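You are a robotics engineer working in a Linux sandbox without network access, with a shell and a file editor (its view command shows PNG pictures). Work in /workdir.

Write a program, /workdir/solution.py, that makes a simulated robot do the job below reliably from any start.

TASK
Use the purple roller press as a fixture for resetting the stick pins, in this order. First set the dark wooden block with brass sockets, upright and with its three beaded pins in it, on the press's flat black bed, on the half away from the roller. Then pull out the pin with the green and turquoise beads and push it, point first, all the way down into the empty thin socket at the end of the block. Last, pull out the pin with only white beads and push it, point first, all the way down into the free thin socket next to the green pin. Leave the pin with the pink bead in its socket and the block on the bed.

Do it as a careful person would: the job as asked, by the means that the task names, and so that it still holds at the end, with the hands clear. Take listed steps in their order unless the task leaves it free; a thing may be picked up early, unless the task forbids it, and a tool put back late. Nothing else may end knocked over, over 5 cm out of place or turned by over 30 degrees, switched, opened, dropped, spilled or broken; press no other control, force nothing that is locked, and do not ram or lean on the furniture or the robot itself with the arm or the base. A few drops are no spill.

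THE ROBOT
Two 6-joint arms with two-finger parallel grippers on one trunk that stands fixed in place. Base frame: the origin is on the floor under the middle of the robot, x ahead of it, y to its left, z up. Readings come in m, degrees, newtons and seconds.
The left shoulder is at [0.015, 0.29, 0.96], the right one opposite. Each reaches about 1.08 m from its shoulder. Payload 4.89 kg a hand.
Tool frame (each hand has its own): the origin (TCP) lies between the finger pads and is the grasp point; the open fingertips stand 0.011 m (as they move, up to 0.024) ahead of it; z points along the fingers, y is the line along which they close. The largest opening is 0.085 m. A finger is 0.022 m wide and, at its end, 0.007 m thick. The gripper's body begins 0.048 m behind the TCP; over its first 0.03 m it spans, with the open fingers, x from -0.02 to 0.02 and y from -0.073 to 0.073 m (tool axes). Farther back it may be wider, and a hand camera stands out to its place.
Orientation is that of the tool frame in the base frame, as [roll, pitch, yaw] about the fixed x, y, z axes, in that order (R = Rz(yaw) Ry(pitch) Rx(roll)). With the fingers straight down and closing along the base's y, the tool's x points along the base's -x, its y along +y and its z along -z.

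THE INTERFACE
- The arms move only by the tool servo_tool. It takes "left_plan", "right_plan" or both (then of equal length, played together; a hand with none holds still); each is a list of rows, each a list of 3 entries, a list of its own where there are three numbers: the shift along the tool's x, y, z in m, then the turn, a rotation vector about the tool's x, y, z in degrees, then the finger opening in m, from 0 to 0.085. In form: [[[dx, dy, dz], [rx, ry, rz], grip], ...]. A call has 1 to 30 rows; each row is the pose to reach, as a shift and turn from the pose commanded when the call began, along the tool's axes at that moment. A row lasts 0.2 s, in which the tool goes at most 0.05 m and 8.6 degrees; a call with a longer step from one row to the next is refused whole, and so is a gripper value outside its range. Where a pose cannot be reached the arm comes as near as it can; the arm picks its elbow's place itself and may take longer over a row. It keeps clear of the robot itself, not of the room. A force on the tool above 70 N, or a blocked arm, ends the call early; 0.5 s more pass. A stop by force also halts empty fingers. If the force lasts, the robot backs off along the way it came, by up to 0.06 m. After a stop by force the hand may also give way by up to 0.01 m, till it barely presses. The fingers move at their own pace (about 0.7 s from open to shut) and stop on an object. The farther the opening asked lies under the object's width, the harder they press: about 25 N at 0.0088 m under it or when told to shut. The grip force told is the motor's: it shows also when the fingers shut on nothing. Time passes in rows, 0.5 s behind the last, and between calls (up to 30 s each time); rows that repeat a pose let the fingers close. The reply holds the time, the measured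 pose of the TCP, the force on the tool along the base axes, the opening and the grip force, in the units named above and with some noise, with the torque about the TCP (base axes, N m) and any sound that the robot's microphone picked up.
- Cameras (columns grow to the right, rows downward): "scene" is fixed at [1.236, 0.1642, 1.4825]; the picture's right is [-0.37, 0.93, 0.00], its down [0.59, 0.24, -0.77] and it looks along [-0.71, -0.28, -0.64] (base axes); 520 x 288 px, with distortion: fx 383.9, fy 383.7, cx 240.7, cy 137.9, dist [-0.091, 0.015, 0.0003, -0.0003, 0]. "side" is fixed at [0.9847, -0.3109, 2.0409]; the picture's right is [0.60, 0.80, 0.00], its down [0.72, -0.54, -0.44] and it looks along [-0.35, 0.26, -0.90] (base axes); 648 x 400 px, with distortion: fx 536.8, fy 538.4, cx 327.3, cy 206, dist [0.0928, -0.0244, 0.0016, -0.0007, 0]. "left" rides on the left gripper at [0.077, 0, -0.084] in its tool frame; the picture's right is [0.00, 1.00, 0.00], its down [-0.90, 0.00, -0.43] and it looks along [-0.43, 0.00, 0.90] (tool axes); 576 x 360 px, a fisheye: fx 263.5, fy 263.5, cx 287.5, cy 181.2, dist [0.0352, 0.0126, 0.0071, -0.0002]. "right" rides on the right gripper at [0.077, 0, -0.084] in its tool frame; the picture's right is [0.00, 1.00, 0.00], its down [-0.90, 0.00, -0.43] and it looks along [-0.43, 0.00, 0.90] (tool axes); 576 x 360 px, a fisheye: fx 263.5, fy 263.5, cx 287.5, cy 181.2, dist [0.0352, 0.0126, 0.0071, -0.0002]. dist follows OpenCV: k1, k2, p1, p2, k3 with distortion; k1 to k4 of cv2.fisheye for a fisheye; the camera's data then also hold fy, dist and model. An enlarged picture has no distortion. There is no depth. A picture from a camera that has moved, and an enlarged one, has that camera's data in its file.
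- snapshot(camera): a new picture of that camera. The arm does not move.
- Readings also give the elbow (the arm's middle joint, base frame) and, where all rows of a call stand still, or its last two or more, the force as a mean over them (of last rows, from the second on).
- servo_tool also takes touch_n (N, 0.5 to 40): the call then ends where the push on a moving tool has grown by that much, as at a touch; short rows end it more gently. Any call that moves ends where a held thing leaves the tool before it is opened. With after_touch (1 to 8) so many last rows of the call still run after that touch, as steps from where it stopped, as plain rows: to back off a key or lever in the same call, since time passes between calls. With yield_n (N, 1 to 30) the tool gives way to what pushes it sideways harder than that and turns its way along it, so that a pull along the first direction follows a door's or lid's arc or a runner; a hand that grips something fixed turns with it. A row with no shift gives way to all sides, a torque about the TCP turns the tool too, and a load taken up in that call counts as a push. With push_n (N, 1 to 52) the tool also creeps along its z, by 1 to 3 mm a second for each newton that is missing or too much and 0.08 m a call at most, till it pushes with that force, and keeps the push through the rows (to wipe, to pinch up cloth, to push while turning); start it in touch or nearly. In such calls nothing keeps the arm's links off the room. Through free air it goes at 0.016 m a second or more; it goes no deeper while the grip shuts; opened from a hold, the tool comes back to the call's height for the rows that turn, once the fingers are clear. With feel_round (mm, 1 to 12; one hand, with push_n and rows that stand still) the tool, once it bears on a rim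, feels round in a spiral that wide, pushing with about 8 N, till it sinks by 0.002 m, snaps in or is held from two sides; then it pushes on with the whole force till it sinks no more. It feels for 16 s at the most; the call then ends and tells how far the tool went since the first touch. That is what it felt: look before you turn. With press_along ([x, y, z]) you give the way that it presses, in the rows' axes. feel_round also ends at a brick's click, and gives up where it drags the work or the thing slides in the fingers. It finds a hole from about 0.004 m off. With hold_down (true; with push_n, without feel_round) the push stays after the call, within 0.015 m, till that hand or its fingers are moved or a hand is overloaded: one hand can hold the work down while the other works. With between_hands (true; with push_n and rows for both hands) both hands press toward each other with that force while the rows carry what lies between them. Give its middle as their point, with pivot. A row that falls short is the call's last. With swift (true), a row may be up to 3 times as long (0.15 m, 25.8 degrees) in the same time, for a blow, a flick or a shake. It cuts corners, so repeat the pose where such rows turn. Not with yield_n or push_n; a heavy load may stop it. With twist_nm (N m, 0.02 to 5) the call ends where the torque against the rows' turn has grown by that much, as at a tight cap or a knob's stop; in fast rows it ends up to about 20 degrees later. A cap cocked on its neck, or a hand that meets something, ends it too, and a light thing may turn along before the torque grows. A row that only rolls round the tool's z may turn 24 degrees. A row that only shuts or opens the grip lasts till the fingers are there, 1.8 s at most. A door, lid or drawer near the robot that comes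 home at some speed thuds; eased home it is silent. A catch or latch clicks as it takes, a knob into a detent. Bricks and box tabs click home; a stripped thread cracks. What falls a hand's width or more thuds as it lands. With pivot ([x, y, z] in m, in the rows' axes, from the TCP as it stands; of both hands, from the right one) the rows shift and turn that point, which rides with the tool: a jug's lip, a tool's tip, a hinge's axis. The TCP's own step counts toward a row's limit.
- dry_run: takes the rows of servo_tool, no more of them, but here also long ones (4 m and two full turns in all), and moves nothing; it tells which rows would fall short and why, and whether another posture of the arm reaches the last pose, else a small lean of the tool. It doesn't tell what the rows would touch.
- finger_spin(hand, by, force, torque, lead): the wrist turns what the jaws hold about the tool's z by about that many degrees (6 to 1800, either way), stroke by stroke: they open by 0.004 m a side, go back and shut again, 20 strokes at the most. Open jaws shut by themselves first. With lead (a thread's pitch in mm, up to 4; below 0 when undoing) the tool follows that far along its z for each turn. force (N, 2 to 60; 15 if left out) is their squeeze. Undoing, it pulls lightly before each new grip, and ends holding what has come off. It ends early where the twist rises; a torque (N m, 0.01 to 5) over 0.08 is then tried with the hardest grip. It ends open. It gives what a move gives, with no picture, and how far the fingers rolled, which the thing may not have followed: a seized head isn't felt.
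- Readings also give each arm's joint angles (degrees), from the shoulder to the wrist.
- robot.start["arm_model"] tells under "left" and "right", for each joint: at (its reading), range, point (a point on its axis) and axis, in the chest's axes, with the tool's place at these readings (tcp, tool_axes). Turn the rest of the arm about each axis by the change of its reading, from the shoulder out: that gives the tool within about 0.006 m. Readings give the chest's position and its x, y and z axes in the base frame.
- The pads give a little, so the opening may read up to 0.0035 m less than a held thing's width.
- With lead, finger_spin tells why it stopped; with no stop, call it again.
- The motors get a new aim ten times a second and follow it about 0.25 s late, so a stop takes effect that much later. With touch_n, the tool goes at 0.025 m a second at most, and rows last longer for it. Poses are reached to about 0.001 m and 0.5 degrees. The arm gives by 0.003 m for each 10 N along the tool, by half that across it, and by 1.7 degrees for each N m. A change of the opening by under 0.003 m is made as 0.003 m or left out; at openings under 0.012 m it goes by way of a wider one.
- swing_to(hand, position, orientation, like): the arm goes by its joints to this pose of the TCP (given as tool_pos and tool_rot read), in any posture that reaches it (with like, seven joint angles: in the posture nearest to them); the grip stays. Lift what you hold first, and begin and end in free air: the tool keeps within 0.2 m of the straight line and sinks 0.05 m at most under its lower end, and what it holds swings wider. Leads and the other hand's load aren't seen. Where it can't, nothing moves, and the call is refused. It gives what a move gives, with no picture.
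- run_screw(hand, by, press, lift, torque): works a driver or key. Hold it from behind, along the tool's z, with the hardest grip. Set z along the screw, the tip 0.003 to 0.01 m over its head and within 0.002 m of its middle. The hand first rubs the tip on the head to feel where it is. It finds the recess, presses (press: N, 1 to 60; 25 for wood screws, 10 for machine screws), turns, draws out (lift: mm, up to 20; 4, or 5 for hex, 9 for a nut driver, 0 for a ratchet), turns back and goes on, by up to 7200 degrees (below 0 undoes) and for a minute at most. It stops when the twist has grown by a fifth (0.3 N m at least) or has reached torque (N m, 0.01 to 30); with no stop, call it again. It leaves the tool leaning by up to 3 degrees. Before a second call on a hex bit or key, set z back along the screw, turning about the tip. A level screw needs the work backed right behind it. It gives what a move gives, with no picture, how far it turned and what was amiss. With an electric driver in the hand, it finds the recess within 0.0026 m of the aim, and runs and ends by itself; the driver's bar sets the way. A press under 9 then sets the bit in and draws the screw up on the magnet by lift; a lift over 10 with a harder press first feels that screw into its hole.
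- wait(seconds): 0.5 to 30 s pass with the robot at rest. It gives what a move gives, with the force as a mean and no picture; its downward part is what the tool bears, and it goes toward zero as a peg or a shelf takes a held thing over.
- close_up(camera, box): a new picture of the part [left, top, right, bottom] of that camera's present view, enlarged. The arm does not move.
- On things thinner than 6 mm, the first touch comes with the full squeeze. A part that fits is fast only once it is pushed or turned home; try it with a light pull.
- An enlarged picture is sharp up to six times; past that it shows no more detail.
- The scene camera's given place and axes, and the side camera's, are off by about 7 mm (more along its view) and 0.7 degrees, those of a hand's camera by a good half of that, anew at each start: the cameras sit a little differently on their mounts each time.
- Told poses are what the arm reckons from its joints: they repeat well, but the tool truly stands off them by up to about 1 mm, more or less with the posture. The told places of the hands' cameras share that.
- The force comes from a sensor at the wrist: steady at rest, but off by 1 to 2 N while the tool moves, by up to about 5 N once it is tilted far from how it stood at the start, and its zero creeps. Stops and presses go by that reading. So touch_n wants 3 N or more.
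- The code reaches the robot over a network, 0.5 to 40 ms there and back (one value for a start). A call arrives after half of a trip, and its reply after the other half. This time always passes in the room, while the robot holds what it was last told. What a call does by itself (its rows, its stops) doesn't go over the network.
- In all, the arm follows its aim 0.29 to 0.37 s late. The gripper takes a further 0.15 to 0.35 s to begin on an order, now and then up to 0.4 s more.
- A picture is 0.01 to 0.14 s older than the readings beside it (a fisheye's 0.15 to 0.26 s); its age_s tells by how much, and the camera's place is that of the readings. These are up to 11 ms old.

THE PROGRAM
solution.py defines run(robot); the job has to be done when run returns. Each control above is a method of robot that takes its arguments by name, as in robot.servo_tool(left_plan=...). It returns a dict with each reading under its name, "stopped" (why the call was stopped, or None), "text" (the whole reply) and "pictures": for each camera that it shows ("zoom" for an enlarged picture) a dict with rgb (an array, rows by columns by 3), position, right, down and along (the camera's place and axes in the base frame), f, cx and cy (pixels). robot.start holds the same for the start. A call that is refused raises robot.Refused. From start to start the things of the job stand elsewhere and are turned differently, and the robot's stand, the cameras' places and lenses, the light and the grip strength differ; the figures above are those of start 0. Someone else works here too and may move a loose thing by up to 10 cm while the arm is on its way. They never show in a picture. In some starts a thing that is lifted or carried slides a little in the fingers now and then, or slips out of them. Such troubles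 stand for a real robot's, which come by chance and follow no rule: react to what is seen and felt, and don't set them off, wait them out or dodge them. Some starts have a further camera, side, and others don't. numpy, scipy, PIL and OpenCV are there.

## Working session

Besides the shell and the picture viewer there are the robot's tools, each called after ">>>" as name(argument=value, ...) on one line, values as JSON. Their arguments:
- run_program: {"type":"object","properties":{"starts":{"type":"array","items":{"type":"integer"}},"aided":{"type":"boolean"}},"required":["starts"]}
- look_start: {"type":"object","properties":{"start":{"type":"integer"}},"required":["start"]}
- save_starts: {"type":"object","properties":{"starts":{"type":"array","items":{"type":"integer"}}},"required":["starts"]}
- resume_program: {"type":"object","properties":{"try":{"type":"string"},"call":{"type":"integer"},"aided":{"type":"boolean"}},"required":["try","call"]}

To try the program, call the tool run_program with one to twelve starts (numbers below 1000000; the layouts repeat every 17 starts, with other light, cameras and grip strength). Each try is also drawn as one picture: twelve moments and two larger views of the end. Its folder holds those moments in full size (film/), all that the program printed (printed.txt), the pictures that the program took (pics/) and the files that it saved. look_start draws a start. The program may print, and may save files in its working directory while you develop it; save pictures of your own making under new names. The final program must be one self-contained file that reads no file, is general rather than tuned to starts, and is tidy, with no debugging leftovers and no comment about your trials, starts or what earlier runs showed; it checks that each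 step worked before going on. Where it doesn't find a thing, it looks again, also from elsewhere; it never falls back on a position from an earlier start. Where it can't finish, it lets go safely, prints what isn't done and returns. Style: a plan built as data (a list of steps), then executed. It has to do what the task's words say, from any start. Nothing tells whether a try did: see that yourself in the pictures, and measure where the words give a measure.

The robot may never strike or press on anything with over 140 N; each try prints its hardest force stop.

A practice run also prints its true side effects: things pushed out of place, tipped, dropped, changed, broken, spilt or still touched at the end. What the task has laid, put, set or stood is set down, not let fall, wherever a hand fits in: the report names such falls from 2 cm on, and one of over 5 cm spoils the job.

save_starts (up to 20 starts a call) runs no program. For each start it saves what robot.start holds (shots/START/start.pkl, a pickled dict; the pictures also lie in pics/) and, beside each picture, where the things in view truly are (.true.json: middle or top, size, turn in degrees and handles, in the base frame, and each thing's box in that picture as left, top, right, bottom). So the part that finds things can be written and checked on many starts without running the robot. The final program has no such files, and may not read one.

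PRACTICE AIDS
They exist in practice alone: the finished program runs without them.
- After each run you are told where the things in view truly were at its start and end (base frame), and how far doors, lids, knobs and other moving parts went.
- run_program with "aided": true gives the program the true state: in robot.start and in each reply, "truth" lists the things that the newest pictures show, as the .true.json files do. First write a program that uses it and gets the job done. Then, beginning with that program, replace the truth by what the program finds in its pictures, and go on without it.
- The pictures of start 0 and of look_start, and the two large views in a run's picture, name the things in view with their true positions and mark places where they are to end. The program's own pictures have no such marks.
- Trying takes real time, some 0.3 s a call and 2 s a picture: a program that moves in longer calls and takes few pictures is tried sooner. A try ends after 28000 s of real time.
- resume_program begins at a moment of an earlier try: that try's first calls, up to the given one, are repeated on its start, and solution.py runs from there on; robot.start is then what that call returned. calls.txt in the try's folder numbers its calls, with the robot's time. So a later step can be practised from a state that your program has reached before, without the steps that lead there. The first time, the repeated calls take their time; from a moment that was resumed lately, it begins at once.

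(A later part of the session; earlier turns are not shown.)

```bash
cd /workdir; cat src/d_hand.py; cat dev/scen.py; cat dev/hook.py; cat dev/build.sh
```

```text
# ---------------------------------------------------------------- the hands

WIDE_OPEN = 0.085
WRIST_OFFSET = 0.134
SIGHT = turn(-14 * Y) @ Z


class Hand:
    """One arm with its gripper and its camera. pose is what was last read, aim what was last commanded."""

    def __init__(self, robot, name):
        self.robot, self.name = robot, name
        self.base = np.array(robot.start["arm_model"][name]["point"][0])
        self.read(robot.start)
        self.aim, self.opening = self.pose, min(self.gap, WIDE_OPEN)
        self.optics = View(robot.start["pictures"][name])
        self.camera = self.pose.inverse() @ self.optics.told
        self.mount = np.zeros(6)

    def read(self, reply):
        axes = Rotation.from_euler("xyz", reply[f"{self.name}_tool_rot"], degrees=True).as_matrix()
        self.pose, self.gap = Pose(reply[f"{self.name}_tool_pos"], axes), reply[f"{self.name}_finger_gap"]

    def angles(self, pose):
        """The yaw and the lean of a pose, with the yaw counted within the wrist's range."""
        offset = (pose.p - self.base)[:2]
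        askew = np.degrees(np.arcsin(min(WRIST_OFFSET / np.linalg.norm(offset), 1)))
        middle = 180 + bearing(offset) + np.sign(self.base[1]) * askew
        yaw, lean = yaw_and_lean(pose.R)
        return np.r_[middle + wrap(yaw - middle), lean]

    def path(self, goal, pace, turning):
        """Poses on the straight way to goal, at most pace and turning apart."""
        start, end = (np.r_[pose.p, self.angles(pose)] for pose in (self.aim, goal))
        way = end - start
        count = 1 + int(max(np.linalg.norm(way[:3]) / pace, np.linalg.norm(way[3:]) / turning))
        return [Pose(stop[:3], fingers_down(stop[3]) @ turn(stop[4:])) for stop in np.linspace(start, end, count + 1)[1:]]

    def plan(self, poses):
        """The rows for these poses. Their rotation vectors run on smoothly past half a turn."""
        rows, last = [], np.zeros(3)
        for pose in poses:
            step = self.aim.inverse() @ pose
            short = turn_of(step.R)
            last = min(short, short - 360 * unit(short), key=lambda vector: np.linalg.norm(vector - last))
            rows.append([step.p.tolist(), last.tolist(), float(self.opening)])
        return {f"{self.name}_plan": rows}

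    def reaches(self, goal):
        reply = self.robot.dry_run(**self.plan(self.path(goal, 0.1, 20)))
        return not reply.get(f"{self.name} hand would fall short")

    def play(self, poses, touch=None):
        """Runs through the poses in one call. Tells whether a touch ended it."""
        reply = self.robot.servo_tool(**self.plan(poses), **({"touch_n": touch} if touch else {}))
        self.read(reply)
        if reply["stopped"] or not self.pose.near(poses[-1], 0.006, 3):
            self.aim = self.pose
            if touch and "as much as was asked" in (reply["stopped"] or ""):
                return True
            raise Trouble(reply["stopped"] or f"the {self.name} hand fell short of its aim")
        error = poses[-1].inverse() @ self.pose
        self.aim = poses[-1] @ Pose(error.p / 3, turn(turn_of(error.R) / 3))
        return False

    def move(self, goal, pace=0.04, touch=None):
        """Goes straight to goal, by pace in each row. Tells whether a touch of that force stopped it."""
        while len(poses := self.path(goal, pace, 6)) > 26:
            if self.play(poses[:26], touch):
                return True
        return self.play(poses + [goal] * 2, touch)

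    def rise(self, height, pace=0.02):
        """Goes up to that height, drawing in toward the shoulder where the arm is too short to go straight."""
        if self.pose.p[2] < height - 0.005:
            inward = unit((self.base - self.aim.p) * [1, 1, 0])
            goals = [self.aim.at_height(height).shifted(by * inward) for by in (0, 0.01, 0.025, 0.05, 0.1, 0.2)]
            self.move(next(filter(self.reaches, goals), goals[0]), pace)

    def grip(self, opening):
        if opening != self.opening:
            self.opening = opening
            self.play([self.aim] * 4)

    def snapshot(self):
        return View(self.robot.snapshot(camera=self.name)["pictures"][self.name], self.pose, self.mount, self.gap)

    def zoom(self, point, half):
        """An enlarged picture of what lies within half of a point."""
        ray = (self.pose @ self.camera).inverse()(point)
        corner = np.array(self.optics.rgb.shape[1::-1])
        size = int(np.clip(self.optics.picture["f"] * np.arctan(half / np.linalg.norm(ray)), corner[0] / 12, corner[1] / 2))
        middle = np.clip(self.optics.pixels(ray), size, corner - size).astype(int)
        reply = self.robot.close_up(camera=self.name, box=np.r_[middle - size, middle + size].tolist())
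        return View(reply["pictures"]["zoom"], self.pose, self.mount, self.gap)

    def face(self, point, yaw, lean, distance):
        """Brings the camera to that distance from a point, from nearer to the shoulder if the arm is too short."""
        inward = unit(np.cross(point - self.base, Z))
        for retreat in (0, 8, 16, 24, 32):
            axes = turn(retreat * inward) @ fingers_down(yaw, lean)
            post = Pose(point - axes @ (LENS + distance * SIGHT), axes)
            if self.reaches(post):
                self.move(post)
                return
        raise Trouble(f"the {self.name} hand can't get a view of {point.round(2)}")

    def look(self, point, yaw, lean, distance, half):
        self.face(point, yaw, lean, distance)
        return self.zoom(point, half)



# ---- staged mishaps, chosen by layout
LAYOUTS = {0:(.691,-.097),1:(.782,-.319),2:(.918,-.253),3:(.767,-.121),4:(.709,-.172),5:(.811,-.255),6:(.879,-.258),7:(.695,.004),8:(.736,-.214),9:(.674,-.152),10:(.837,-.187),11:(.825,-.28),12:(.753,-.194),13:(.777,-.139),14:(.752,-.249),15:(.665,-.101),16:(.803,-.255)}
STATE = {}
def drop(job):
    job.right.grip(STAND_OPENING if job.source is None else 0.02)
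    job.width = 1
    raise Trouble('staged drop')
def lift_to(job, local, twist=0):
    seat = job.seat()
    job.bring(job.stand.levelled().at_height(seat.p[2] + HOVER)); job.bring(Pose(job.press(SIDING * [1, -1, 1] + HOVER * Z), job.stand.R))
    job.bring(Pose(job.press(SIDING * [1, -1, 1] + HOVER * Z), seat.R)); job.bring(Pose(job.press(np.r_[local, HOVER]), turn(twist * Z) @ seat.R))
def shift_stand(job, d, a): job.stand = Pose(job.stand.p + np.r_[d, 0], turn(a * Z) @ job.stand.R)
def shift_press(job, d):
    job.press = job.press.shifted(np.r_[d, 0]); job.press_from_left = job.press_from_left.shifted(np.r_[d, 0])
def other(job): GRASPS.reverse()
def bias(job, d):
    orig = job.bring
    def bring(place, pace=0.02, touch=None):
        if touch == 3.5:
            del job.bring; orig(job.held().shifted(np.r_[d, 0])); place = place.shifted(np.r_[d, 0])
        return orig(place, pace, touch)
    job.bring = bring
def drop_pin(job, local):
    job.bring(job.held().shifted(job.stand.R @ np.r_[0, local[1], 0])); job.bring(job.held().shifted(job.stand.R @ np.r_[local[0], 0, 0])); drop(job)
SCEN = {
 1: [('grasp the block', other)],
 2: [('grasp the block', lambda j: shift_stand(j, [-0.05, 0.03], 15)), ('carry the block to the press', lambda j: shift_press(j, [0.03, -0.04]))],
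 3: [('carry the block to the press', lambda j: (lift_to(j, [0.015, 0.01], 8), drop(j)))],
 4: [('carry the block to the press', lambda j: (lift_to(j, [-0.012, 0.0]), drop(j)))],
 5: [('push the green pin into the end socket', lambda j: bias(j, [0.0025, 0])), ('push the white pin into the socket next to it', lambda j: bias(j, [-0.004, 0.004]))],
 6: [('carry the block to the press', lambda j: (lift_to(j, [-0.04, 0.0]), drop(j)))],
 7: [('push the green pin into the end socket', lambda j: drop_pin(j, [0.015, -0.018]))],
}
def staged(step):
    def g(job, *a):
        if job.row is not None and 'todo' not in STATE:
            STATE['todo'] = dict(SCEN.get(min(LAYOUTS, key=lambda k: np.linalg.norm(job.stand.p[:2] - LAYOUTS[k])), []))
        f = STATE.get('todo', {}).pop(step.what, None)
        if f: log('== STAGED', step.what); f(job)
        return step.action(job, *a)
    return step._replace(action=g)
PLAN[:] = [staged(s) for s in PLAN]


# ---- dev hook
import builtins, pickle, time, traceback, functools
np.set_printoptions(precision=4, suppress=True, linewidth=200)
LOG = open('log.txt', 'w'); SHOTS = []; TRUTH = {}
def log(*a):
    LOG.write(' '.join(map(str, a)) + '\n'); LOG.flush()
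def print(*a):
    log('!!', *a); builtins.print(' '.join(map(str, a))[:130])
def fmt(v):
    if isinstance(v, Pose): return f'P{v.p.round(4)} y{v.yaw:.1f} t{v.tilt:.1f}'
    if isinstance(v, Sighting): return f'S{list(map(int, v.sockets))} ' + fmt(v.stand)
    if isinstance(v, (tuple, list)): return '(' + ', '.join(map(fmt, v)) + ')'
    if isinstance(v, float): return f'{v:.5f}'
    return str(v)
class Spy:
    def __init__(s, r): s.r = r; s.start = r.start; s.Refused = r.Refused; s.n = 0; s.last = None
    def __getattr__(s, name):
        def call(**k):
            s.n += 1
            r = getattr(s.r, name)(**k)
            if name == 'servo_tool':
                h = 'left' if 'left_plan' in k else 'right'
                log(f"  #{s.n} {r['time_s']} {h[0]}", r[h + '_tool_pos'], r[h + '_tool_rot'], 'F', r[h + '_contact_force'], 'gap', r[h + '_finger_gap'], (r['stopped'] or '')[:90])
            elif name == 'dry_run':
                if 'every row is in reach' not in r['text']: log(f'  #{s.n} dry', r['text'][:160].replace('\n', ' '))
            else: log(f'  #{s.n}', name, k)
            if 'truth' in r:
                t = [(x['name'][:6], x['centre'], x['yaw'], x['tilt']) for x in r['truth'] if x['name'] in ('stick pin stand', 'beaded stick pin', 'roller press')]
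                if t != s.last and t: log('     T', t); s.last = t
            return r
        return call
def traced(f, before=False):
    @functools.wraps(f)
    def g(*a, **k):
        if before: log('==', f.__name__, a[1:])
        t = time.process_time(); r = f(*a, **k)
        if not before: log('    ', f.__name__, fmt(r)[:300], f'{time.process_time() - t:.1f}s')
        return r
    return g
for _n in 'table_height likely_stands fit_press fit_stand fit_mount tell_pins cross_planes'.split() + list(globals().get('EXTRA_TRACE', [])):
    globals()[_n] = traced(globals()[_n])
_sp = shaft_plane
def shaft_plane(*a):
    r = _sp(*a); log('     shaft', round(r[2], 2)); return r
_hs = head_scores
def head_scores(*a):
    r = _hs(*a); log('     head', r.max(0).round(2)); return r
_vi = View.__init__
def _init(s, picture, tool=None, mount=None, gap=0.0):
    _vi(s, picture, tool, mount, gap)
    SHOTS.append(dict(n=SPY.n, tool=None if tool is None else (tool.p, tool.R), mount=None if mount is None else mount.copy(), gap=gap,
                      state={k: (v.p, v.R) if isinstance(v, Pose) else v for k, v in vars(JOB[0]).items() if k in ('table', 'press', 'stand', 'hold', 'pins')} if JOB else {}))
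View.__init__ = _init
JOB = []
_ji = Job.__init__
def _jinit(s, r): _ji(s, r); JOB.append(s)
Job.__init__ = _jinit
PLAN[:] = [s._replace(action=traced(s.action, True)) for s in PLAN]
_run = run
def run(robot):
    global SPY
    SPY = Spy(robot)
    try: _run(SPY)
    except Exception: log(traceback.format_exc()); raise
    finally: pickle.dump(SHOTS, open('shots.pkl', 'wb'))
#!/bin/bash
cd /workdir; cat src/*.py > dev/sol.py; cat dev/sol.py "$@" > solution.py; python3 -c "import ast;ast.parse(open('solution.py').read())"; python3 -m pyflakes dev/sol.py 2>/dev/null; wc -l solution.py
```

```bash
cd /workdir; cat src/a_geom.py src/b_vision.py src/c_pins.py
```

```text
"""Sets the pin stand on the bed of the roller press, then moves two of its stick pins.

The right hand does the work. The left hand only holds its camera beside the press, so that
a pin in the fingers is seen from two sides. Lengths are in metres, angles in degrees.
"""
from collections import namedtuple
from contextlib import suppress
from itertools import combinations, cycle, permutations, product

import cv2
import numpy as np
from scipy.optimize import least_squares
from scipy.spatial.transform import Rotation

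X, Y, Z = np.eye(3)

# The stand, in its own frame: origin in the middle of its underside, x along it, z up.
Socket = namedtuple("Socket", "mouth inner outer")
STAND_LENGTH, STAND_WIDTH, STAND_THICKNESS = 0.130, 0.052, 0.014
THIN = [Socket(np.array([x, 0.014, 0.040]), 0.0017, 0.0034) for x in (-0.045, -0.015, 0.015, 0.045)]
WIDE = [Socket(np.array([x, -0.011, 0.036]), 0.0045, 0.0062) for x in (-0.042, 0.0, 0.042)]
SOCKETS = THIN + WIDE
MOUTHS = np.array([socket.mouth for socket in SOCKETS])

# A pin that is all the way down, above the stand's underside.
POINT_HEIGHT, BEAD_HEIGHT, PEARL_HEIGHT = 0.014, 0.0755, 0.0875
SHAFT_RADIUS, BEAD_RADIUS, PEARL_RADIUS = 0.0007, 0.0046, 0.0035

# The press, in its own frame: origin in the middle of the bed's free edge, x toward the roller.
BED_WIDTH, BED_HEIGHT, PRESS_HEIGHT = 0.125, 0.052, 0.166
SEAT = np.array([0.044, 0.0, 0.0])

# The hand camera in the tool frame.
LENS = np.array([0.077, 0.0, -0.084])


class Trouble(Exception):
    """A step did not work out."""


# ---------------------------------------------------------------- geometry

def turn(vector):
    return Rotation.from_rotvec(vector, degrees=True).as_matrix()


def turn_of(matrix):
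    return Rotation.from_matrix(matrix).as_rotvec(degrees=True)


def unit(vector):
    return vector / max(np.linalg.norm(vector), 1e-12)


def wrap(angle):
    return (angle + 180) % 360 - 180


def bearing(vector):
    return np.degrees(np.arctan2(vector[1], vector[0]))


def swing(start, end):
    """The shortest rotation vector that takes one direction to another."""
    normal = np.cross(start, end)
    return unit(normal) * np.degrees(np.arctan2(np.linalg.norm(normal), start @ end))


def fingers_down(yaw, lean=0.0):
    """Tool axes with the camera's side toward yaw and the fingertips leaning to that side."""
    return turn(yaw * Z) @ np.diag([1.0, -1.0, -1.0]) @ turn(lean * Y)


def yaw_and_lean(axes):
    """Splits tool axes into fingers_down(yaw) and a further rotation vector."""
    lean = swing(-Z, axes[:, 2])
    plumb = turn(-lean) @ axes
    return bearing(plumb[:, 0]), plumb.T @ lean


def grid(centre, half, step, across=X, down=Y):
    """The points of a square raster round centre, as rows by columns by 3."""
    ticks = np.arange(-round(half / step), round(half / step) + 1) * step
    return centre + ticks[None, :, None] * across + ticks[:, None, None] * down


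class Pose:
    """A frame, given by its origin p and its axes R. Calling it maps points out of the frame."""

    def __init__(self, p, R=np.eye(3)):
        self.p, self.R = np.array(p, float), np.array(R, float)

    def __call__(self, points):
        return np.asarray(points) @ self.R.T + self.p

    def __matmul__(self, other):
        return Pose(self(other.p), self.R @ other.R)

    def inverse(self):
        return Pose(-self.R.T @ self.p, self.R.T)

    def shifted(self, shift):
        return Pose(self.p + shift, self.R)

    def at_height(self, height):
        return Pose([*self.p[:2], height], self.R)

    def levelled(self):
        return Pose(self.p, turn(self.yaw * Z))

    def near(self, other, distance, angle):
        return (np.linalg.norm(self.p - other.p) < distance
                and np.linalg.norm(turn_of(self.R.T @ other.R)) < angle)

    @property
    def yaw(self):
        return bearing(self.R[:, 0])

    @property
    def tilt(self):
        return np.linalg.norm(swing(Z, self.R[:, 2]))


# ---------------------------------------------------------------- pictures

class View:
    """A picture with its camera. A hand's camera is corrected by the mount measured for it."""

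    def __init__(self, picture, tool=None, mount=None, gap=0.0):
        self.picture, self.tool, self.mount, self.gap = picture, tool, mount, gap
        self.rgb = np.asarray(picture["rgb"], np.float32)
        self.told = Pose(picture["position"], np.column_stack([picture[k] for k in ("right", "down", "along")]))

    def camera(self, mount=None):
        if self.tool is None:
            return self.told
        mount = self.mount if mount is None else mount
        return Pose(self.told.p + self.tool.R @ mount[:3], turn(self.tool.R @ mount[3:]) @ self.told.R)

    def pixels(self, rays):
        """Where directions in the camera's axes fall in the picture."""
        picture = self.picture
        x, y, z = np.moveaxis(rays, -1, 0)
        k = picture.get("dist")
        if picture.get("model") == "fisheye":
            radius = np.maximum(np.hypot(x, y), 1e-9)
            angle = np.arctan2(radius, z)
            scale = angle * np.polyval([*k[::-1], 1], angle ** 2) / radius
        else:
            scale = 1 / np.maximum(z, 1e-3)
            if k is not None:
                scale = scale * np.polyval([k[4], k[1], k[0], 1], np.minimum((x * x + y * y) * scale ** 2, 1.5))
        return np.stack([picture["cx"] + picture["f"] * x * scale,
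                         picture["cy"] + picture.get("fy", picture["f"]) * y * scale], -1)

    def project(self, points, mount=None):
        return self.pixels(self.camera(mount).inverse()(points))

    def pixel_size(self, point):
        return np.linalg.norm(point - self.told.p) / self.picture["f"]

    def colours(self, points):
        """The colours seen at a raster of points."""
        where = self.project(points).astype(np.float32)
        return cv2.remap(self.rgb, where, None, cv2.INTER_LINEAR, borderMode=cv2.BORDER_REPLICATE)

    def frames(self, points):
        """Which of the points lie within the picture."""
        where = self.project(points)
        return np.all((where > 1) & (where < np.array(self.rgb.shape[1::-1]) - 2), axis=-1)

    def shows(self, points):
        """Which of the points lie within the picture and clear of the camera's own gripper."""
        if self.tool is None:
            return self.frames(points)
        rays = (points - self.told.p) @ self.tool.R
        crossing = LENS + rays * (0.066 / np.maximum(-rays[..., :1], 1e-6))
        aside, ahead = np.abs(crossing[..., 1]), crossing[..., 2]
        between_fingers = (ahead > -0.035) & (aside < 0.4 * self.gap + 0.4 * np.minimum(ahead + 0.01, 0))
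        behind_gripper = (ahead < 0.026) & (aside < self.gap / 2 + 0.025 - 0.5 * ahead) & ~between_fingers
        depth = (points - self.told.p) @ self.told.R[:, 2]
        return self.frames(points) & ~behind_gripper & (depth > 0.48 * np.linalg.norm(rays, axis=-1))


def ramp(value, low, high):
    """0 at low, 1 at high, level beyond both."""
    return np.clip((value - low) / (high - low), 0, 1).astype(np.float32)


def blur(image, sigma):
    return cv2.GaussianBlur(np.asarray(image, np.float32), (0, 0), sigma)


def peaks(score, count, spacing):
    """The highest local maxima of a map, as (row, column)."""
    tops = np.argwhere(score >= cv2.dilate(score, np.ones((2 * spacing + 1,) * 2, np.uint8)))
    return [tuple(top) for top in tops[np.argsort(-score[tuple(tops.T)])[:count]]]


# ---------------------------------------------------------------- the table and the press

WORKSPACE, WORKSPACE_HALF = np.array([0.72, 0.0, 0.0]), 0.62


def table_height(views):
    """The height of the plane on which the pictures agree best."""
    heights = np.arange(0.60, 0.95, 0.006)
    agreement = []
    for height in heights:
        points = grid(WORKSPACE + height * Z, 0.5, 0.005)
        layers = []
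        for view in views:
            shade = np.log(view.colours(points)[..., 1] + 20)
            detail = blur(shade, 1) - blur(shade, 3)
            layers.append((detail / np.sqrt(blur(detail ** 2, 5) + 1e-4), view.shows(points)))
        products = np.concatenate([(a * b)[in_a & in_b] for (a, in_a), (b, in_b) in combinations(layers, 2)])
        agreement.append(products.sum() / (products.size + 2000))
    return float(heights[np.argmax(agreement)])


def box_mean(layer, shown, step, box):
    """For each raster point, the mean of layer over the shown part of a box [x0, x1, y0, y1] beside it,
    and the share of the box that is shown."""
    x0, x1, y0, y1 = np.array(box) / step
    size = (2 * int((x1 - x0) / 2) + 1, 2 * int((y1 - y0) / 2) + 1)
    means = cv2.blur(np.dstack([layer * shown, shown]).astype(np.float32), size, borderType=cv2.BORDER_CONSTANT)
    means = cv2.warpAffine(means, np.array([[1, 0, -(x0 + x1) / 2], [0, 1, -(y0 + y1) / 2]]), layer.shape[::-1])
    return means[..., 0] / np.maximum(means[..., 1], 0.05), means[..., 1]


def match_press(view, centre, half, step, yaws):
    """The best place for a grey bed with free edges before a purple frame, as (score, pose)."""
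    side, band = BED_WIDTH / 2, max(0.008, 3 * step)
    best = (0.0, None)
    for yaw in yaws:
        axes = turn(yaw * Z)
        points = grid(centre, half, step, axes[:, 0], axes[:, 1])
        colours, shown = view.colours(points) + 8, view.shows(points)
        red, green, blue = np.moveaxis(colours, -1, 0)
        grey = ramp(colours.min(-1) / colours.max(-1), 0.62, 0.76) * ramp(green, 215, 175)
        purple = ramp(np.minimum(red, blue) / green, 1.1, 1.25)

        def mean(layer, *box):
            value, share = box_mean(layer, shown, step, box)
            return value * ramp(share, 0.2, 0.5)

        parts = [mean(grey, 0, 0.07, -side, side), ramp(mean(purple, 0.07, 0.23, -0.09, 0.09), 0.02, 0.12),
                 mean(grey, 0, band, -side, side) * mean(1 - grey, -band, 0, -side, side),
                 mean(grey, 0, 0.07, side - band, side) * mean(1 - grey, 0, 0.07, side, side + band),
                 mean(grey, 0, 0.07, -side, band - side) * mean(1 - grey, 0, 0.07, -side - band, -side)]
        score = np.nan_to_num(np.prod(parts, axis=0))
        top = np.unravel_index(score.argmax(), score.shape)
        if score[top] > best[0]:
            best = (float(score[top]), Pose(points[top], axes))
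    return best


def spot_press(view, height):
    return match_press(view, WORKSPACE + (height + BED_HEIGHT) * Z, WORKSPACE_HALF, 0.005, range(0, 360, 8))


def fit_press(view, guess):
    """The press near a guess, or None."""
    press = guess
    for half, step, spread in ((0.33, 0.004, 36), (0.2, 0.002, 5), (0.18, 0.001, 1.5)):
        score, press = match_press(view, press.p, half, step, press.yaw + np.linspace(-spread, spread, 11))
        if score < 0.1:
            return None
    return press


def spot_stands(view, height):
    """Oblongs of the stand's size that are darker and duller than all round them, as (score, middle)."""
    step, band = 0.004, 0.012
    end, side = STAND_LENGTH / 2, STAND_WIDTH / 2
    rim = [(-end, end, side + 0.006, side + 0.006 + band), (-end, end, -side - 0.006 - band, -side - 0.006),
           (end + 0.006, end + 0.006 + band, -side, side), (-end - 0.006 - band, -end - 0.006, -side, side)]
    thirds = [(x, x + 2 * end / 3, -side, side) for x in (-end, -end / 3, end / 3)]
    spots = []
    for yaw in range(0, 180, 12):
        axes = turn(yaw * Z)
        points = grid(WORKSPACE + (height + STAND_THICKNESS) * Z, WORKSPACE_HALF, step, axes[:, 0], axes[:, 1])
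        colours, shown = view.colours(points), view.shows(points)
        vivid = np.log(colours.max(-1) - 0.5 * colours.min(-1) + 20)
        means, shares = zip(*[box_mean(vivid, shown, step, box) for box in rim + thirds])
        score = (np.min(means[:4], axis=0) - np.max(means[4:], axis=0)) * ramp(np.min(shares, axis=0), 0.3, 0.6)
        spots += [(float(score[top]), points[top]) for top in peaks(score, 3, 12) if score[top] > 0.05]
    return spots


def likely_stands(views, height):
    """The few places at which the pictures together most suggest the stand, best first."""
    spots = [spot_stands(view, height) for view in views]

    def support(place):
        return sum(max((score for score, middle in seen if np.linalg.norm(middle - place) < 0.04), default=0)
                   for seen in spots)

    places = []
    for _, place in sorted((spot for seen in spots for spot in seen), key=lambda spot: -spot[0] / 4 - support(spot[1])):
        if all(np.linalg.norm(place - other) > 0.07 for other in places):
            places.append(place)
    return places[:5]


# ---------------------------------------------------------------- the stand

Sighting = namedtuple("Sighting", "view stand sockets pixels")
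UPRIGHT, TILTED = 0.4, 15


def ring_map(view, points, step, socket):
    """How much each raster point looks like the middle of this socket's brass rim (at best 1)."""
    sigma = max(step, 0.7 * view.pixel_size(points.mean((0, 1))))
    brass = np.sqrt(np.maximum(blur(view.colours(points) @ [-0.3, 1.0, -0.3], sigma / step), 0) + 4)
    slope = np.stack(np.gradient(brass)[::-1]) * sigma / step
    slope = slope / np.sqrt((slope ** 2).sum(0) + 0.15 ** 2) * view.frames(points)
    offsets = np.moveaxis(grid(0 * Z, socket.outer + 3 * sigma, step), -1, 0)[:2]
    radius = np.maximum(np.hypot(*offsets), 1e-9)
    inner, outer = (np.exp(-0.5 * ((radius - edge) / sigma) ** 2) for edge in (socket.inner, socket.outer))
    kernel = offsets / radius * (0.55 * inner / inner.sum() - 0.45 * outer / outer.sum())
    return sum(cv2.filter2D(np.float32(s), -1, np.float32(k), borderType=cv2.BORDER_CONSTANT)
               for s, k in zip(slope, kernel))


def match_sockets(view, guess, half):
    """Lays the pattern of sockets over the rims seen round a guess. Gives (score, stand) pairs, best first."""
    step = 0.0003
    eye = guess.inverse()(view.camera().p)
    found = []
    for row in (THIN, WIDE):
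        points = grid(row[0].mouth[2] * Z, half, step)
        score = ring_map(view, guess(points), step, row[0])
        tops = [top for top in peaks(score, 7, 10) if score[top] > 0.3]
        found.append((np.array([complex(*socket.mouth[:2]) for socket in row]),
                      np.array([complex(*(points[top] - eye)[:2]) for top in tops]),
                      np.array([score[top] for top in tops])))
    matches = []
    for model, seen, _ in found:
        for (a, b), (c, d) in product(combinations(model, 2), permutations(seen, 2)):
            factor = (d - c) / (b - a)
            scale, origin = abs(factor), c - factor * a
            if 0.8 < scale < 1.25:
                score = sum((w * np.exp(-abs((origin + factor * m[:, None] - s) / 0.003) ** 2)).max(1, initial=0).sum()
                            for m, s, w in found)
                rise = (eye[2] - MOUTHS[:, 2].mean()) * (1 - 1 / scale)
                place = [eye[0] + origin.real / scale, eye[1] + origin.imag / scale, rise]
                matches.append((score, guess @ Pose(place, turn(np.angle(factor, deg=True) * Z))))
    return sorted(matches, key=lambda match: -match[0])


def measure_rims(view, stand, reach):
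    """The sockets whose rims are seen within reach of where they should be, and their middles in the picture."""
    step = 0.00012
    sockets, pixels = [], []
    for index, socket in enumerate(SOCKETS):
        points = stand(grid(socket.mouth, socket.outer + reach + 0.0015, step))
        score = ring_map(view, points, step, socket)
        score *= np.linalg.norm(points - stand(socket.mouth), axis=-1) < reach
        if score.max() > 0.45:
            weight = np.maximum(score - 0.8 * score.max(), 0)
            sockets.append(index)
            pixels.append(view.project(np.tensordot(weight, points, 2) / weight.sum()))
    return sockets, np.array(pixels)


def misfit(sighting, stand, mount=None):
    """How far each seen rim lies from where the stand's pose puts it."""
    view = sighting.view
    return (view.project(stand(MOUTHS[sighting.sockets]), mount) - sighting.pixels) * view.pixel_size(stand.p)


def fit_stand(view, guess, tilt_spread=UPRIGHT, least=5):
    """The stand within a few millimetres of a guess, as a Sighting, or None."""
    def moved(change):
        return Pose(guess.p + change[:3] / 1000, turn(change[3:]) @ guess.R)

    def errors(change):
        stand = moved(change)
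        return np.r_[misfit(sighting, stand).ravel() / 0.0001, change / 10, swing(Z, stand.R[:, 2]) / tilt_spread]

    stand = guess
    for reach in (0.0035, 0.0015):
        sighting = Sighting(view, stand, *measure_rims(view, stand, reach))
        if len(sighting.sockets) < 3:
            return None
        stand = moved(least_squares(errors, np.zeros(6), loss="soft_l1", f_scale=2).x)
    good = np.linalg.norm(misfit(sighting, stand), axis=1) < 0.0005
    if good.sum() < least:
        return None
    return Sighting(view, stand, np.array(sighting.sockets)[good], sighting.pixels[good])


def search_stand(view, guess, half=0.11, tilt_spread=UPRIGHT, least=5):
    """The stand, turned any way, within half of a guess, as a Sighting, or None."""
    tried, sightings = [], []
    for score, stand in match_sockets(view, guess, half):
        if score < 1.3 or len(tried) == 3:
            break
        if not any(stand.near(other, 0.01, 10) for other in tried):
            tried.append(stand)
            sightings.append(fit_stand(view, stand, tilt_spread, least))
            if sightings[-1] and len(sightings[-1].sockets) > len(THIN):
                break
    return max(filter(None, sightings), key=lambda sighting: len(sighting.sockets), default=None)


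def fit_mount(sightings):
    """How a hand's camera sits on its mount, from sightings of the stand at one place.
    Gives the mount (shift and turn in the tool's axes), the stand's pose and the misfit that remains."""
    def unpack(values):
        return np.r_[values[:3] / 1000, values[3:6]], Pose(values[6:9] / 1000, turn(values[9] * Z))

    def misfits(values):
        mount, stand = unpack(values)
        return np.concatenate([misfit(sighting, stand, mount).ravel() for sighting in sightings])

    def errors(values):
        return np.r_[misfits(values) / 0.0004, values[:3] / 4, values[3:6] / 0.4]

    first = sightings[0].stand
    best = least_squares(errors, np.r_[np.zeros(6), first.p * 1000, first.yaw]).x
    return (*unpack(best), np.sqrt(np.mean(misfits(best) ** 2)))


# ---------------------------------------------------------------- the pins

COLOURS = ("green", "pink", "white")


def bead_colours(colours):
    """How well each colour fits the bead of each pin, in the order of COLOURS."""
    colours = colours + 8
    red, green, blue = np.moveaxis(colours, -1, 0)
    return np.stack([
        ramp(np.minimum(green, blue) / red, 1.0, 1.2) * ramp(green / red, 1.1, 1.3),
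        ramp(blue / green, 0.72, 0.88) * ramp(red / green, 1.1, 1.25) * ramp(red * blue / green ** 2, 1.15, 1.4),
        ramp(colours.min(-1) / colours.max(-1), 0.48, 0.62) * ramp(green, 75, 105)
        * ramp(green / red, 1.25, 1.12) * ramp(red * blue / green ** 2, 1.35, 1.15)], -1)


def head_scores(sighting, socket):
    """For each way that a pin may lean in this socket and each colour, how well its beads are seen there."""
    view, stand = sighting.view, sighting.stand
    foot = socket.mouth * [1, 1, 0]
    middle = stand(foot + (BEAD_HEIGHT + PEARL_HEIGHT) / 2 * Z)
    camera = view.camera()
    points = grid(middle, 0.019, 0.0005, camera.R[:, 0], camera.R[:, 1])
    fits = bead_colours(blur(view.colours(points), 0.7)).reshape(-1, 3) * view.frames(points).reshape(-1, 1)
    rays = (points - camera.p).reshape(-1, 3)
    rays /= np.linalg.norm(rays, axis=1, keepdims=True)
    leans = grid(0 * Z, 0.1, 0.0167).reshape(-1, 3)
    leans = leans[np.linalg.norm(leans, axis=1) < 0.105]

    def outside(height, radius):
        centres = stand(foot + height * Z + leans * (height - 0.026)) - camera.p
        return np.sqrt(np.maximum((centres ** 2).sum(1)[:, None] - (centres @ rays.T) ** 2, 0)) - radius

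    def mean(mask):
        return mask @ fits / np.maximum(mask.sum(1, keepdims=True), 1)

    pearl, bead = outside(PEARL_HEIGHT, PEARL_RADIUS), outside(BEAD_HEIGHT, BEAD_RADIUS)
    halo = np.abs(np.minimum(pearl, bead) - 0.0012) < 0.0006
    return (np.minimum(mean(pearl < -0.0005)[:, 2:], mean((bead < -0.0003) & (pearl > 0.0002)))
            - 0.7 * mean(halo))


def tell_pins(sightings):
    """The colour of the pin that stands all the way down in each thin socket, or None."""
    pins = []
    for socket in THIN:
        scores = np.mean([head_scores(sighting, socket) for sighting in sightings], axis=0).max(0)
        pins.append(COLOURS[scores.argmax()] if scores.max() > 0.35 else None)
    return pins


def shaft_plane(sighting, pin, length, play):
    """The plane through the camera and a held pin's shaft, as (point, normal, score) in the stand's frame.

    pin is the guess (origin at its point, z along it), length the stretch of the shaft to look at, and
    play how far the bead may lie beside the guess."""
    step = 0.0001
    eye = sighting.stand.inverse()(sighting.view.camera().p)
    along = pin.R[:, 2]
    aside = unit(np.cross(along, eye - pin.p))
    heights, offsets = np.arange(*length, 0.0004), np.arange(-300, 301) * step
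    points = sighting.stand(pin.p + heights[:, None, None] * along + offsets[None, :, None] * aside)
    shade = np.log(blur(sighting.view.colours(points), 1.0) + 25)
    radius = round(SHAFT_RADIUS / step)
    left, right = (np.roll(blur(shade, 1.2), way * (radius + 5), 1) for way in (1, -1))
    stands_out = np.mean([np.minimum(*(np.linalg.norm(np.roll(shade, shift, 1) - side, axis=-1) for side in (left, right)))
                          for shift in range(-radius, radius + 1)], axis=0)
    stands_out = np.tanh(np.maximum(stands_out - 0.3 * np.linalg.norm(left - right, axis=-1), 0) / 0.25)
    stands_out = np.float32(stands_out * sighting.view.frames(points))

    bead = BEAD_HEIGHT - POINT_HEIGHT
    at_bead, slopes = offsets[np.abs(offsets) <= play], np.arange(-0.33, 0.33, 0.002)
    rows = np.float32(np.arange(len(heights))[:, None] + 0 * at_bead)
    scores = np.array([
        cv2.remap(stands_out, np.float32((at_bead + slope * (heights[:, None] - bead) - offsets[0]) / step),
                  rows, cv2.INTER_LINEAR).mean(0) for slope in slopes])
    top = np.unravel_index(scores.argmax(), scores.shape)
    labels = cv2.connectedComponents(np.uint8(scores > 0.8 * scores[top]))[1]
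    weight = (scores - 0.8 * scores[top] + 1e-9) * (labels == labels[top])
    slope, offset = np.average(slopes, weights=weight.sum(1)), np.average(at_bead, weights=weight.sum(0))
    normal = unit(np.cross(along + slope * aside, pin.p + bead * along + offset * aside - eye))
    return eye, normal, float(scores[top])


def cross_planes(planes, pin):
    """The pin on the line in which two planes meet, with its bead as near as may be to the guess's."""
    bead = BEAD_HEIGHT - POINT_HEIGHT
    normals = np.array([normal for _, normal, _ in planes])
    along = unit(np.cross(*normals))
    along *= np.sign(along @ pin.R[:, 2])
    shift = np.linalg.pinv(normals) @ [normal @ (eye - pin(bead * Z)) for eye, normal, _ in planes]
    return Pose(pin(bead * Z) + shift - bead * along, turn(swing(pin.R[:, 2], along)) @ pin.R)
```

```bash
cd /workdir; grep -v "^     T\|^     head\|^     shaft" runs/011_start4/log.txt | cut -c1-220 | sed -n 60,260p
```

```text
  #50 83.2 l [0.4998, 0.36, 1.1201] [-179.9, 0.2, 179.8] F [-0.3, -0.5, 0.1] gap 0.0851 
  #52 85.8 r [0.5915, 0.0107, 1.1197] [179.9, -18.0, 134.5] F [0.2, 0.0, -0.7] gap 0.07 
  #53 87.6 r [0.5915, 0.0107, 1.1197] [179.9, -18.1, 134.5] F [-0.1, 0.0, -0.4] gap 0.0851 
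  #54 90.5 r [0.5791, -0.3399, 1.1207] [-179.8, -0.1, 179.9] F [0.4, -0.1, -0.3] gap 0.0851 
  #55 snapshot {'camera': 'left'}
  #56 snapshot {'camera': 'right'}
  #57 snapshot {'camera': 'scene'}
  #58 snapshot {'camera': 'side'}
== find_stand ()
     likely_stands ([0.497  0.1221 0.7752], [0.6834 0.22   0.7752], [ 0.8777 -0.3963  0.7752], [0.5281 0.3798 0.7752], [ 0.7298 -0.4616  0.7752]) 2.5s
  #60 96.7 r [0.4807, 0.1263, 1.0933] [-179.8, -0.1, 179.9] F [0.6, -0.5, -0.2] gap 0.0851 
  #61 close_up {'camera': 'right', 'box': [221, 61, 353, 193]}
  #63 99.8 r [0.548, 0.0416, 1.0926] [-179.8, -0.1, 179.9] F [0.0, 0.4, -0.3] gap 0.0851 
  #64 close_up {'camera': 'right', 'box': [221, 62, 353, 194]}
  #65 dry right hand would fall short: row 3 (row 3: joint 3 at its end (1 is at the shoulder); short by 0.046 m and 0.0 degrees; no clear posture reaches the last pose f
  #67 103.0 r [0.6383, 0.1934, 1.0889] [174.2, 5.7, 179.5] F [0.7, 0.0, -0.7] gap 0.0851 
  #68 close_up {'camera': 'right', 'box': [221, 61, 353, 193]}
     fit_stand None 0.2s
     fit_stand None 0.2s
     fit_stand None 0.2s
     fit_stand None 0.1s
     fit_stand None 0.1s
     fit_stand None 0.1s
     fit_stand None 0.2s
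     fit_stand None 0.2s
     fit_stand None 0.1s
     fit_stand None 0.2s
     fit_stand None 0.2s
     fit_stand None 0.2s
  #70 110.6 r [0.8609, -0.393, 1.092] [179.9, 0.1, -179.9] F [0.1, 0.1, -0.1] gap 0.0851 
  #71 close_up {'camera': 'right', 'box': [220, 61, 352, 193]}
  #72 dry right hand would fall short: row 8, 9 (row 8: joint 3 at its end (1 is at the shoulder); short by 0.06 m and 0.0 degrees; no clear posture reaches the last pose
  #73 dry right hand would fall short: row 9 (row 9: the arm would meet the other arm; short by 0.049 m and 0.0 degrees; no clear posture reaches the last pose from here;
  #75 116.8 r [0.5062, 0.2611, 1.0774] [160.8, 4.6, 175.8] F [0.6, -0.1, -0.9] gap 0.0851 stopped in row 22 (left hand): the force on the tool passed its limit at 111 N (the readin
  #77 121.7 r [0.7157, -0.4575, 1.1322] [-177.3, 1.4, -179.9] F [0.6, -0.1, -0.7] gap 0.0851 
!! Could not find the block: the block is not to be seen
== survey ()
  #78 123.9 l [0.7168, 0.4318, 1.1227] [-178.4, 0.6, 178.7] F [-0.8, 0.2, 0.3] gap 0.0851 
!! Could not look over the table: the left hand fell short of its aim
== survey ()
  #79 125.6 l [0.6201, 0.38, 1.1202] [-179.9, 0.2, 179.9] F [-0.4, 0.6, 0.2] gap 0.0851 
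  #80 128.1 r [0.6995, -0.1998, 1.1203] [-180.0, -0.1, -180.0] F [0.8, -0.9, -0.7] gap 0.0851 
  #81 snapshot {'camera': 'left'}
  #82 snapshot {'camera': 'right'}
  #83 snapshot {'camera': 'scene'}
  #84 snapshot {'camera': 'side'}
== find_stand ()
     likely_stands ([ 0.9517 -0.2274  0.7752], [0.6723 0.1929 0.7752], [0.497  0.1221 0.7752], [ 0.8628 -0.3088  0.7752], [0.5281 0.3798 0.7752]) 2.5s
  #85 dry right hand would fall short: row 3 (row 3: joint 3 at its end (1 is at the shoulder); short by 0.067 m and 0.0 degrees; no clear posture reaches the last pose f
  #87 133.1 r [0.8942, -0.2323, 1.087] [178.2, 7.8, 179.9] F [1.0, -0.2, -0.5] gap 0.0851 
  #88 close_up {'camera': 'right', 'box': [220, 62, 352, 194]}
  #90 138.0 r [0.5462, 0.0407, 1.0934] [-179.9, -0.2, 180.0] F [0.2, -0.7, -0.4] gap 0.0851 
  #91 close_up {'camera': 'right', 'box': [222, 63, 354, 195]}
  #92 dry right hand would fall short: row 2 (row 2: joint 3 at its end (1 is at the shoulder); short by 0.019 m and 0.0 degrees; no clear posture reaches the last pose f
  #94 141.2 r [0.6259, 0.167, 1.0879] [174.5, 5.5, 179.7] F [0.6, -0.6, 0.0] gap 0.0851 
  #95 close_up {'camera': 'right', 'box': [222, 62, 354, 194]}
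     fit_stand None 0.1s
     fit_stand None 0.1s
  #97 144.6 r [0.4792, 0.1245, 1.0927] [179.7, 0.0, 179.9] F [0.9, -0.1, -0.6] gap 0.0851 
  #98 close_up {'camera': 'right', 'box': [220, 62, 352, 194]}
  #100 150.0 r [0.847, -0.3042, 1.093] [-180.0, 0.1, 180.0] F [0.7, 0.2, -0.2] gap 0.0851 
  #101 close_up {'camera': 'right', 'box': [220, 60, 352, 192]}
  #102 dry right hand would fall short: row 7, 8 (row 7: joint 3 at its end (1 is at the shoulder); short by 0.066 m and 0.0 degrees; no clear posture reaches the last pos
  #103 dry right hand would fall short: row 8 (row 8: the arm would meet the other arm; short by 0.042 m and 0.0 degrees; no clear posture reaches the last pose from here;
  #105 156.1 r [0.4688, 0.3127, 1.0792] [166.2, 8.0, 179.4] F [0.6, -0.8, -0.1] gap 0.0851 
  #106 close_up {'camera': 'right', 'box': [221, 63, 353, 195]}
!! Could not find the block: the block is not to be seen
== survey ()
  #107 159.2 l [0.5044, 0.3618, 1.122] [-179.9, -1.5, -177.4] F [23.1, 7.2, 2.1] gap 0.0847 
!! Could not look over the table: the left hand fell short of its aim
== survey ()
  #108 161.5 l [0.7179, 0.4083, 1.1239] [179.7, 1.4, 177.2] F [-0.1, 0.3, -0.5] gap 0.0851 
!! Could not look over the table: the left hand fell short of its aim
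== survey ()
  #109 163.3 l [0.6204, 0.3798, 1.1198] [-179.9, 0.1, -179.7] F [0.0, 0.1, -0.1] gap 0.0851 
  #111 165.0 r [0.4695, 0.3122, 1.1199] [166.1, 8.0, 179.3] F [0.7, -0.1, 0.0] gap 0.0851 
  #112 169.0 r [0.6994, -0.2002, 1.1203] [-179.9, -0.3, -179.8] F [0.3, -0.1, 0.2] gap 0.0851 
  #113 snapshot {'camera': 'left'}
  #114 snapshot {'camera': 'right'}
  #115 snapshot {'camera': 'scene'}
  #116 snapshot {'camera': 'side'}
== find_stand ()
     likely_stands ([0.6699 0.1897 0.7752], [0.497  0.1221 0.7752], [ 0.9517 -0.2274  0.7752], [ 0.868  -0.3067  0.7752], [ 1.0922 -0.1306  0.7752]) 3.1s
  #117 dry right hand would fall short: row 4 (row 4: joint 3 at its end (1 is at the shoulder); short by 0.024 m and 0.0 degrees; no clear posture reaches the last pose f
  #119 175.4 r [0.6244, 0.1647, 1.0877] [174.2, 5.5, 179.6] F [0.5, -0.4, -0.3] gap 0.0851 
  #120 close_up {'camera': 'right', 'box': [220, 62, 352, 194]}
  #122 178.6 r [0.5478, 0.0415, 1.0932] [179.9, 0.0, -180.0] F [0.4, 0.4, 0.1] gap 0.0851 
  #123 close_up {'camera': 'right', 'box': [220, 62, 352, 194]}
  #125 181.8 r [0.4799, 0.1256, 1.0927] [-179.9, 0.1, -180.0] F [1.1, -0.1, -0.5] gap 0.0851 
  #126 close_up {'camera': 'right', 'box': [221, 61, 353, 193]}
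  #127 dry right hand would fall short: row 6 (row 6: joint 3 at its end (1 is at the shoulder); short by 0.096 m and 0.0 degrees; no clear posture reaches the last pose f
  #129 187.3 r [0.8954, -0.2327, 1.0879] [178.4, 7.5, -179.9] F [0.4, 0.0, -0.3] gap 0.0851 
  #130 close_up {'camera': 'right', 'box': [221, 62, 353, 194]}
  #132 190.2 r [0.8508, -0.3032, 1.0934] [-179.8, 0.1, -179.8] F [0.5, -0.6, 0.1] gap 0.0851 
  #133 close_up {'camera': 'right', 'box': [221, 61, 353, 193]}
  #134 dry right hand would fall short: row 1, 2, 3 (row 1: joint 3 at its end (1 is at the shoulder); short by 0.049 m and 0.0 degrees; no clear posture reaches the last 
  #135 dry right hand would fall short: row 1, 2, 3 (row 1: joint 3 at its end (1 is at the shoulder); short by 0.022 m and 0.0 degrees; no clear posture reaches the last 
  #136 dry right hand would fall short: row 2, 3 (row 2: joint 3 at its end (1 is at the shoulder); short by 0.042 m and 3.0 degrees; no clear posture reaches the last pos
  #138 193.8 r [0.9617, -0.1596, 1.061] [173.2, 23.2, 178.4] F [0.8, -0.7, -0.4] gap 0.0851 
  #139 close_up {'camera': 'right', 'box': [222, 61, 354, 193]}
!! Could not find the block: the block is not to be seen
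== survey ()
  #140 197.2 l [0.4999, 0.3596, 1.12] [-179.9, 0.1, -179.6] F [0.3, 0.2, -0.1] gap 0.0851 
  #142 198.9 r [0.9624, -0.1599, 1.1202] [173.2, 23.2, 178.4] F [0.8, -0.2, -0.1] gap 0.0851 
  #143 202.1 r [0.5803, -0.34, 1.1195] [179.8, 0.1, 179.9] F [0.7, 0.1, 0.3] gap 0.0851 
  #144 snapshot {'camera': 'left'}
  #145 snapshot {'camera': 'right'}
  #146 snapshot {'camera': 'scene'}
  #147 snapshot {'camera': 'side'}
== find_stand ()
     likely_stands ([0.4708 0.1094 0.7752], [0.6834 0.22   0.7752], [ 0.8815 -0.3917  0.7752], [0.5281 0.3798 0.7752], [0.6439 0.3612 0.7752]) 2.8s
  #149 208.6 r [0.4533, 0.1124, 1.0932] [179.7, 0.1, 179.9] F [0.8, -0.8, -0.2] gap 0.0851 
  #150 close_up {'camera': 'right', 'box': [220, 61, 352, 193]}
  #152 211.7 r [0.5485, 0.0411, 1.0927] [-180.0, -0.3, 180.0] F [0.5, -0.4, 0.4] gap 0.0851 
  #153 close_up {'camera': 'right', 'box': [221, 62, 353, 194]}
  #154 dry right hand would fall short: row 3 (row 3: joint 3 at its end (1 is at the shoulder); short by 0.047 m and 0.0 degrees; no clear posture reaches the last pose f
  #156 215.3 r [0.6376, 0.1937, 1.0883] [174.3, 5.6, 179.6] F [0.6, -0.9, 0.3] gap 0.0851 
  #157 close_up {'camera': 'right', 'box': [221, 62, 353, 194]}
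     fit_stand None 0.1s
     fit_stand None 0.1s
     fit_stand None 0.1s
     fit_stand None 0.1s
     fit_stand None 0.1s
     fit_stand None 0.1s
     fit_stand None 0.1s
     fit_stand None 0.2s
     fit_stand None 0.2s
     fit_stand None 0.4s
     fit_stand None 0.2s
  #159 222.6 r [0.8657, -0.3883, 1.0938] [179.8, -0.1, -179.8] F [0.6, -0.2, -0.1] gap 0.0851 
  #160 close_up {'camera': 'right', 'box': [220, 61, 352, 193]}
  #161 dry right hand would fall short: row 8, 9 (row 8: joint 3 at its end (1 is at the shoulder); short by 0.06 m and 0.0 degrees; no clear posture reaches the last pose
  #162 dry right hand would fall short: row 9 (row 9: the arm would meet the other arm; short by 0.05 m and 0.0 degrees; no clear posture reaches the last pose from here; 
  #164 229.0 r [0.495, 0.2777, 1.0779] [157.8, 3.8, 176.1] F [-2.2, -5.4, -0.8] gap 0.0843 stopped in row 22 (left hand): the force on the tool passed its limit at 109 N (the readin
  #165 dry right hand would fall short: row 1, 2 (row 1: joint 3 at its end (1 is at the shoulder); short by 0.007 m and 1.0 degrees; no clear posture reaches the last pos
  #166 dry right hand would fall short: row 2 (row 2: joint 3 at its end (1 is at the shoulder); short by 0.04 m and 5.0 degrees; no clear posture reaches the last pose fr
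  #168 230.8 r [0.5905, 0.282, 1.0774] [173.0, 11.3, 179.8] F [0.8, -0.5, 0.3] gap 0.0851 
!! Could not find the block: the block is not to be seen
== survey ()
  #169 232.2 l [0.5746, 0.392, 1.1173] [-178.6, 1.2, 174.6] F [-0.2, 0.0, -1.1] gap 0.0851 stopped in row 5 (left hand): the force on the tool passed its limit at 79 N (the readings
!! Could not look over the table: stopped in row 5 (left hand): the force on the tool passed its limit at 79 N (the readings are from after the stop) (hand on the other arm); the commanded pose is now the measured one
  #170 dry right hand would fall short: row 1 (row 1: joint 3 at its end (1 is at the shoulder); short by 0.012 m and 0.0 degrees; no clear posture reaches the last pose f
  #172 233.9 r [0.5974, 0.2679, 1.1115] [174.2, 7.4, 175.5] F [5.7, -0.5, -1.6] gap 0.0851 
!! Not done: the block on the free half of the bed; the green pin in the end socket; the white pin next to the green one
```

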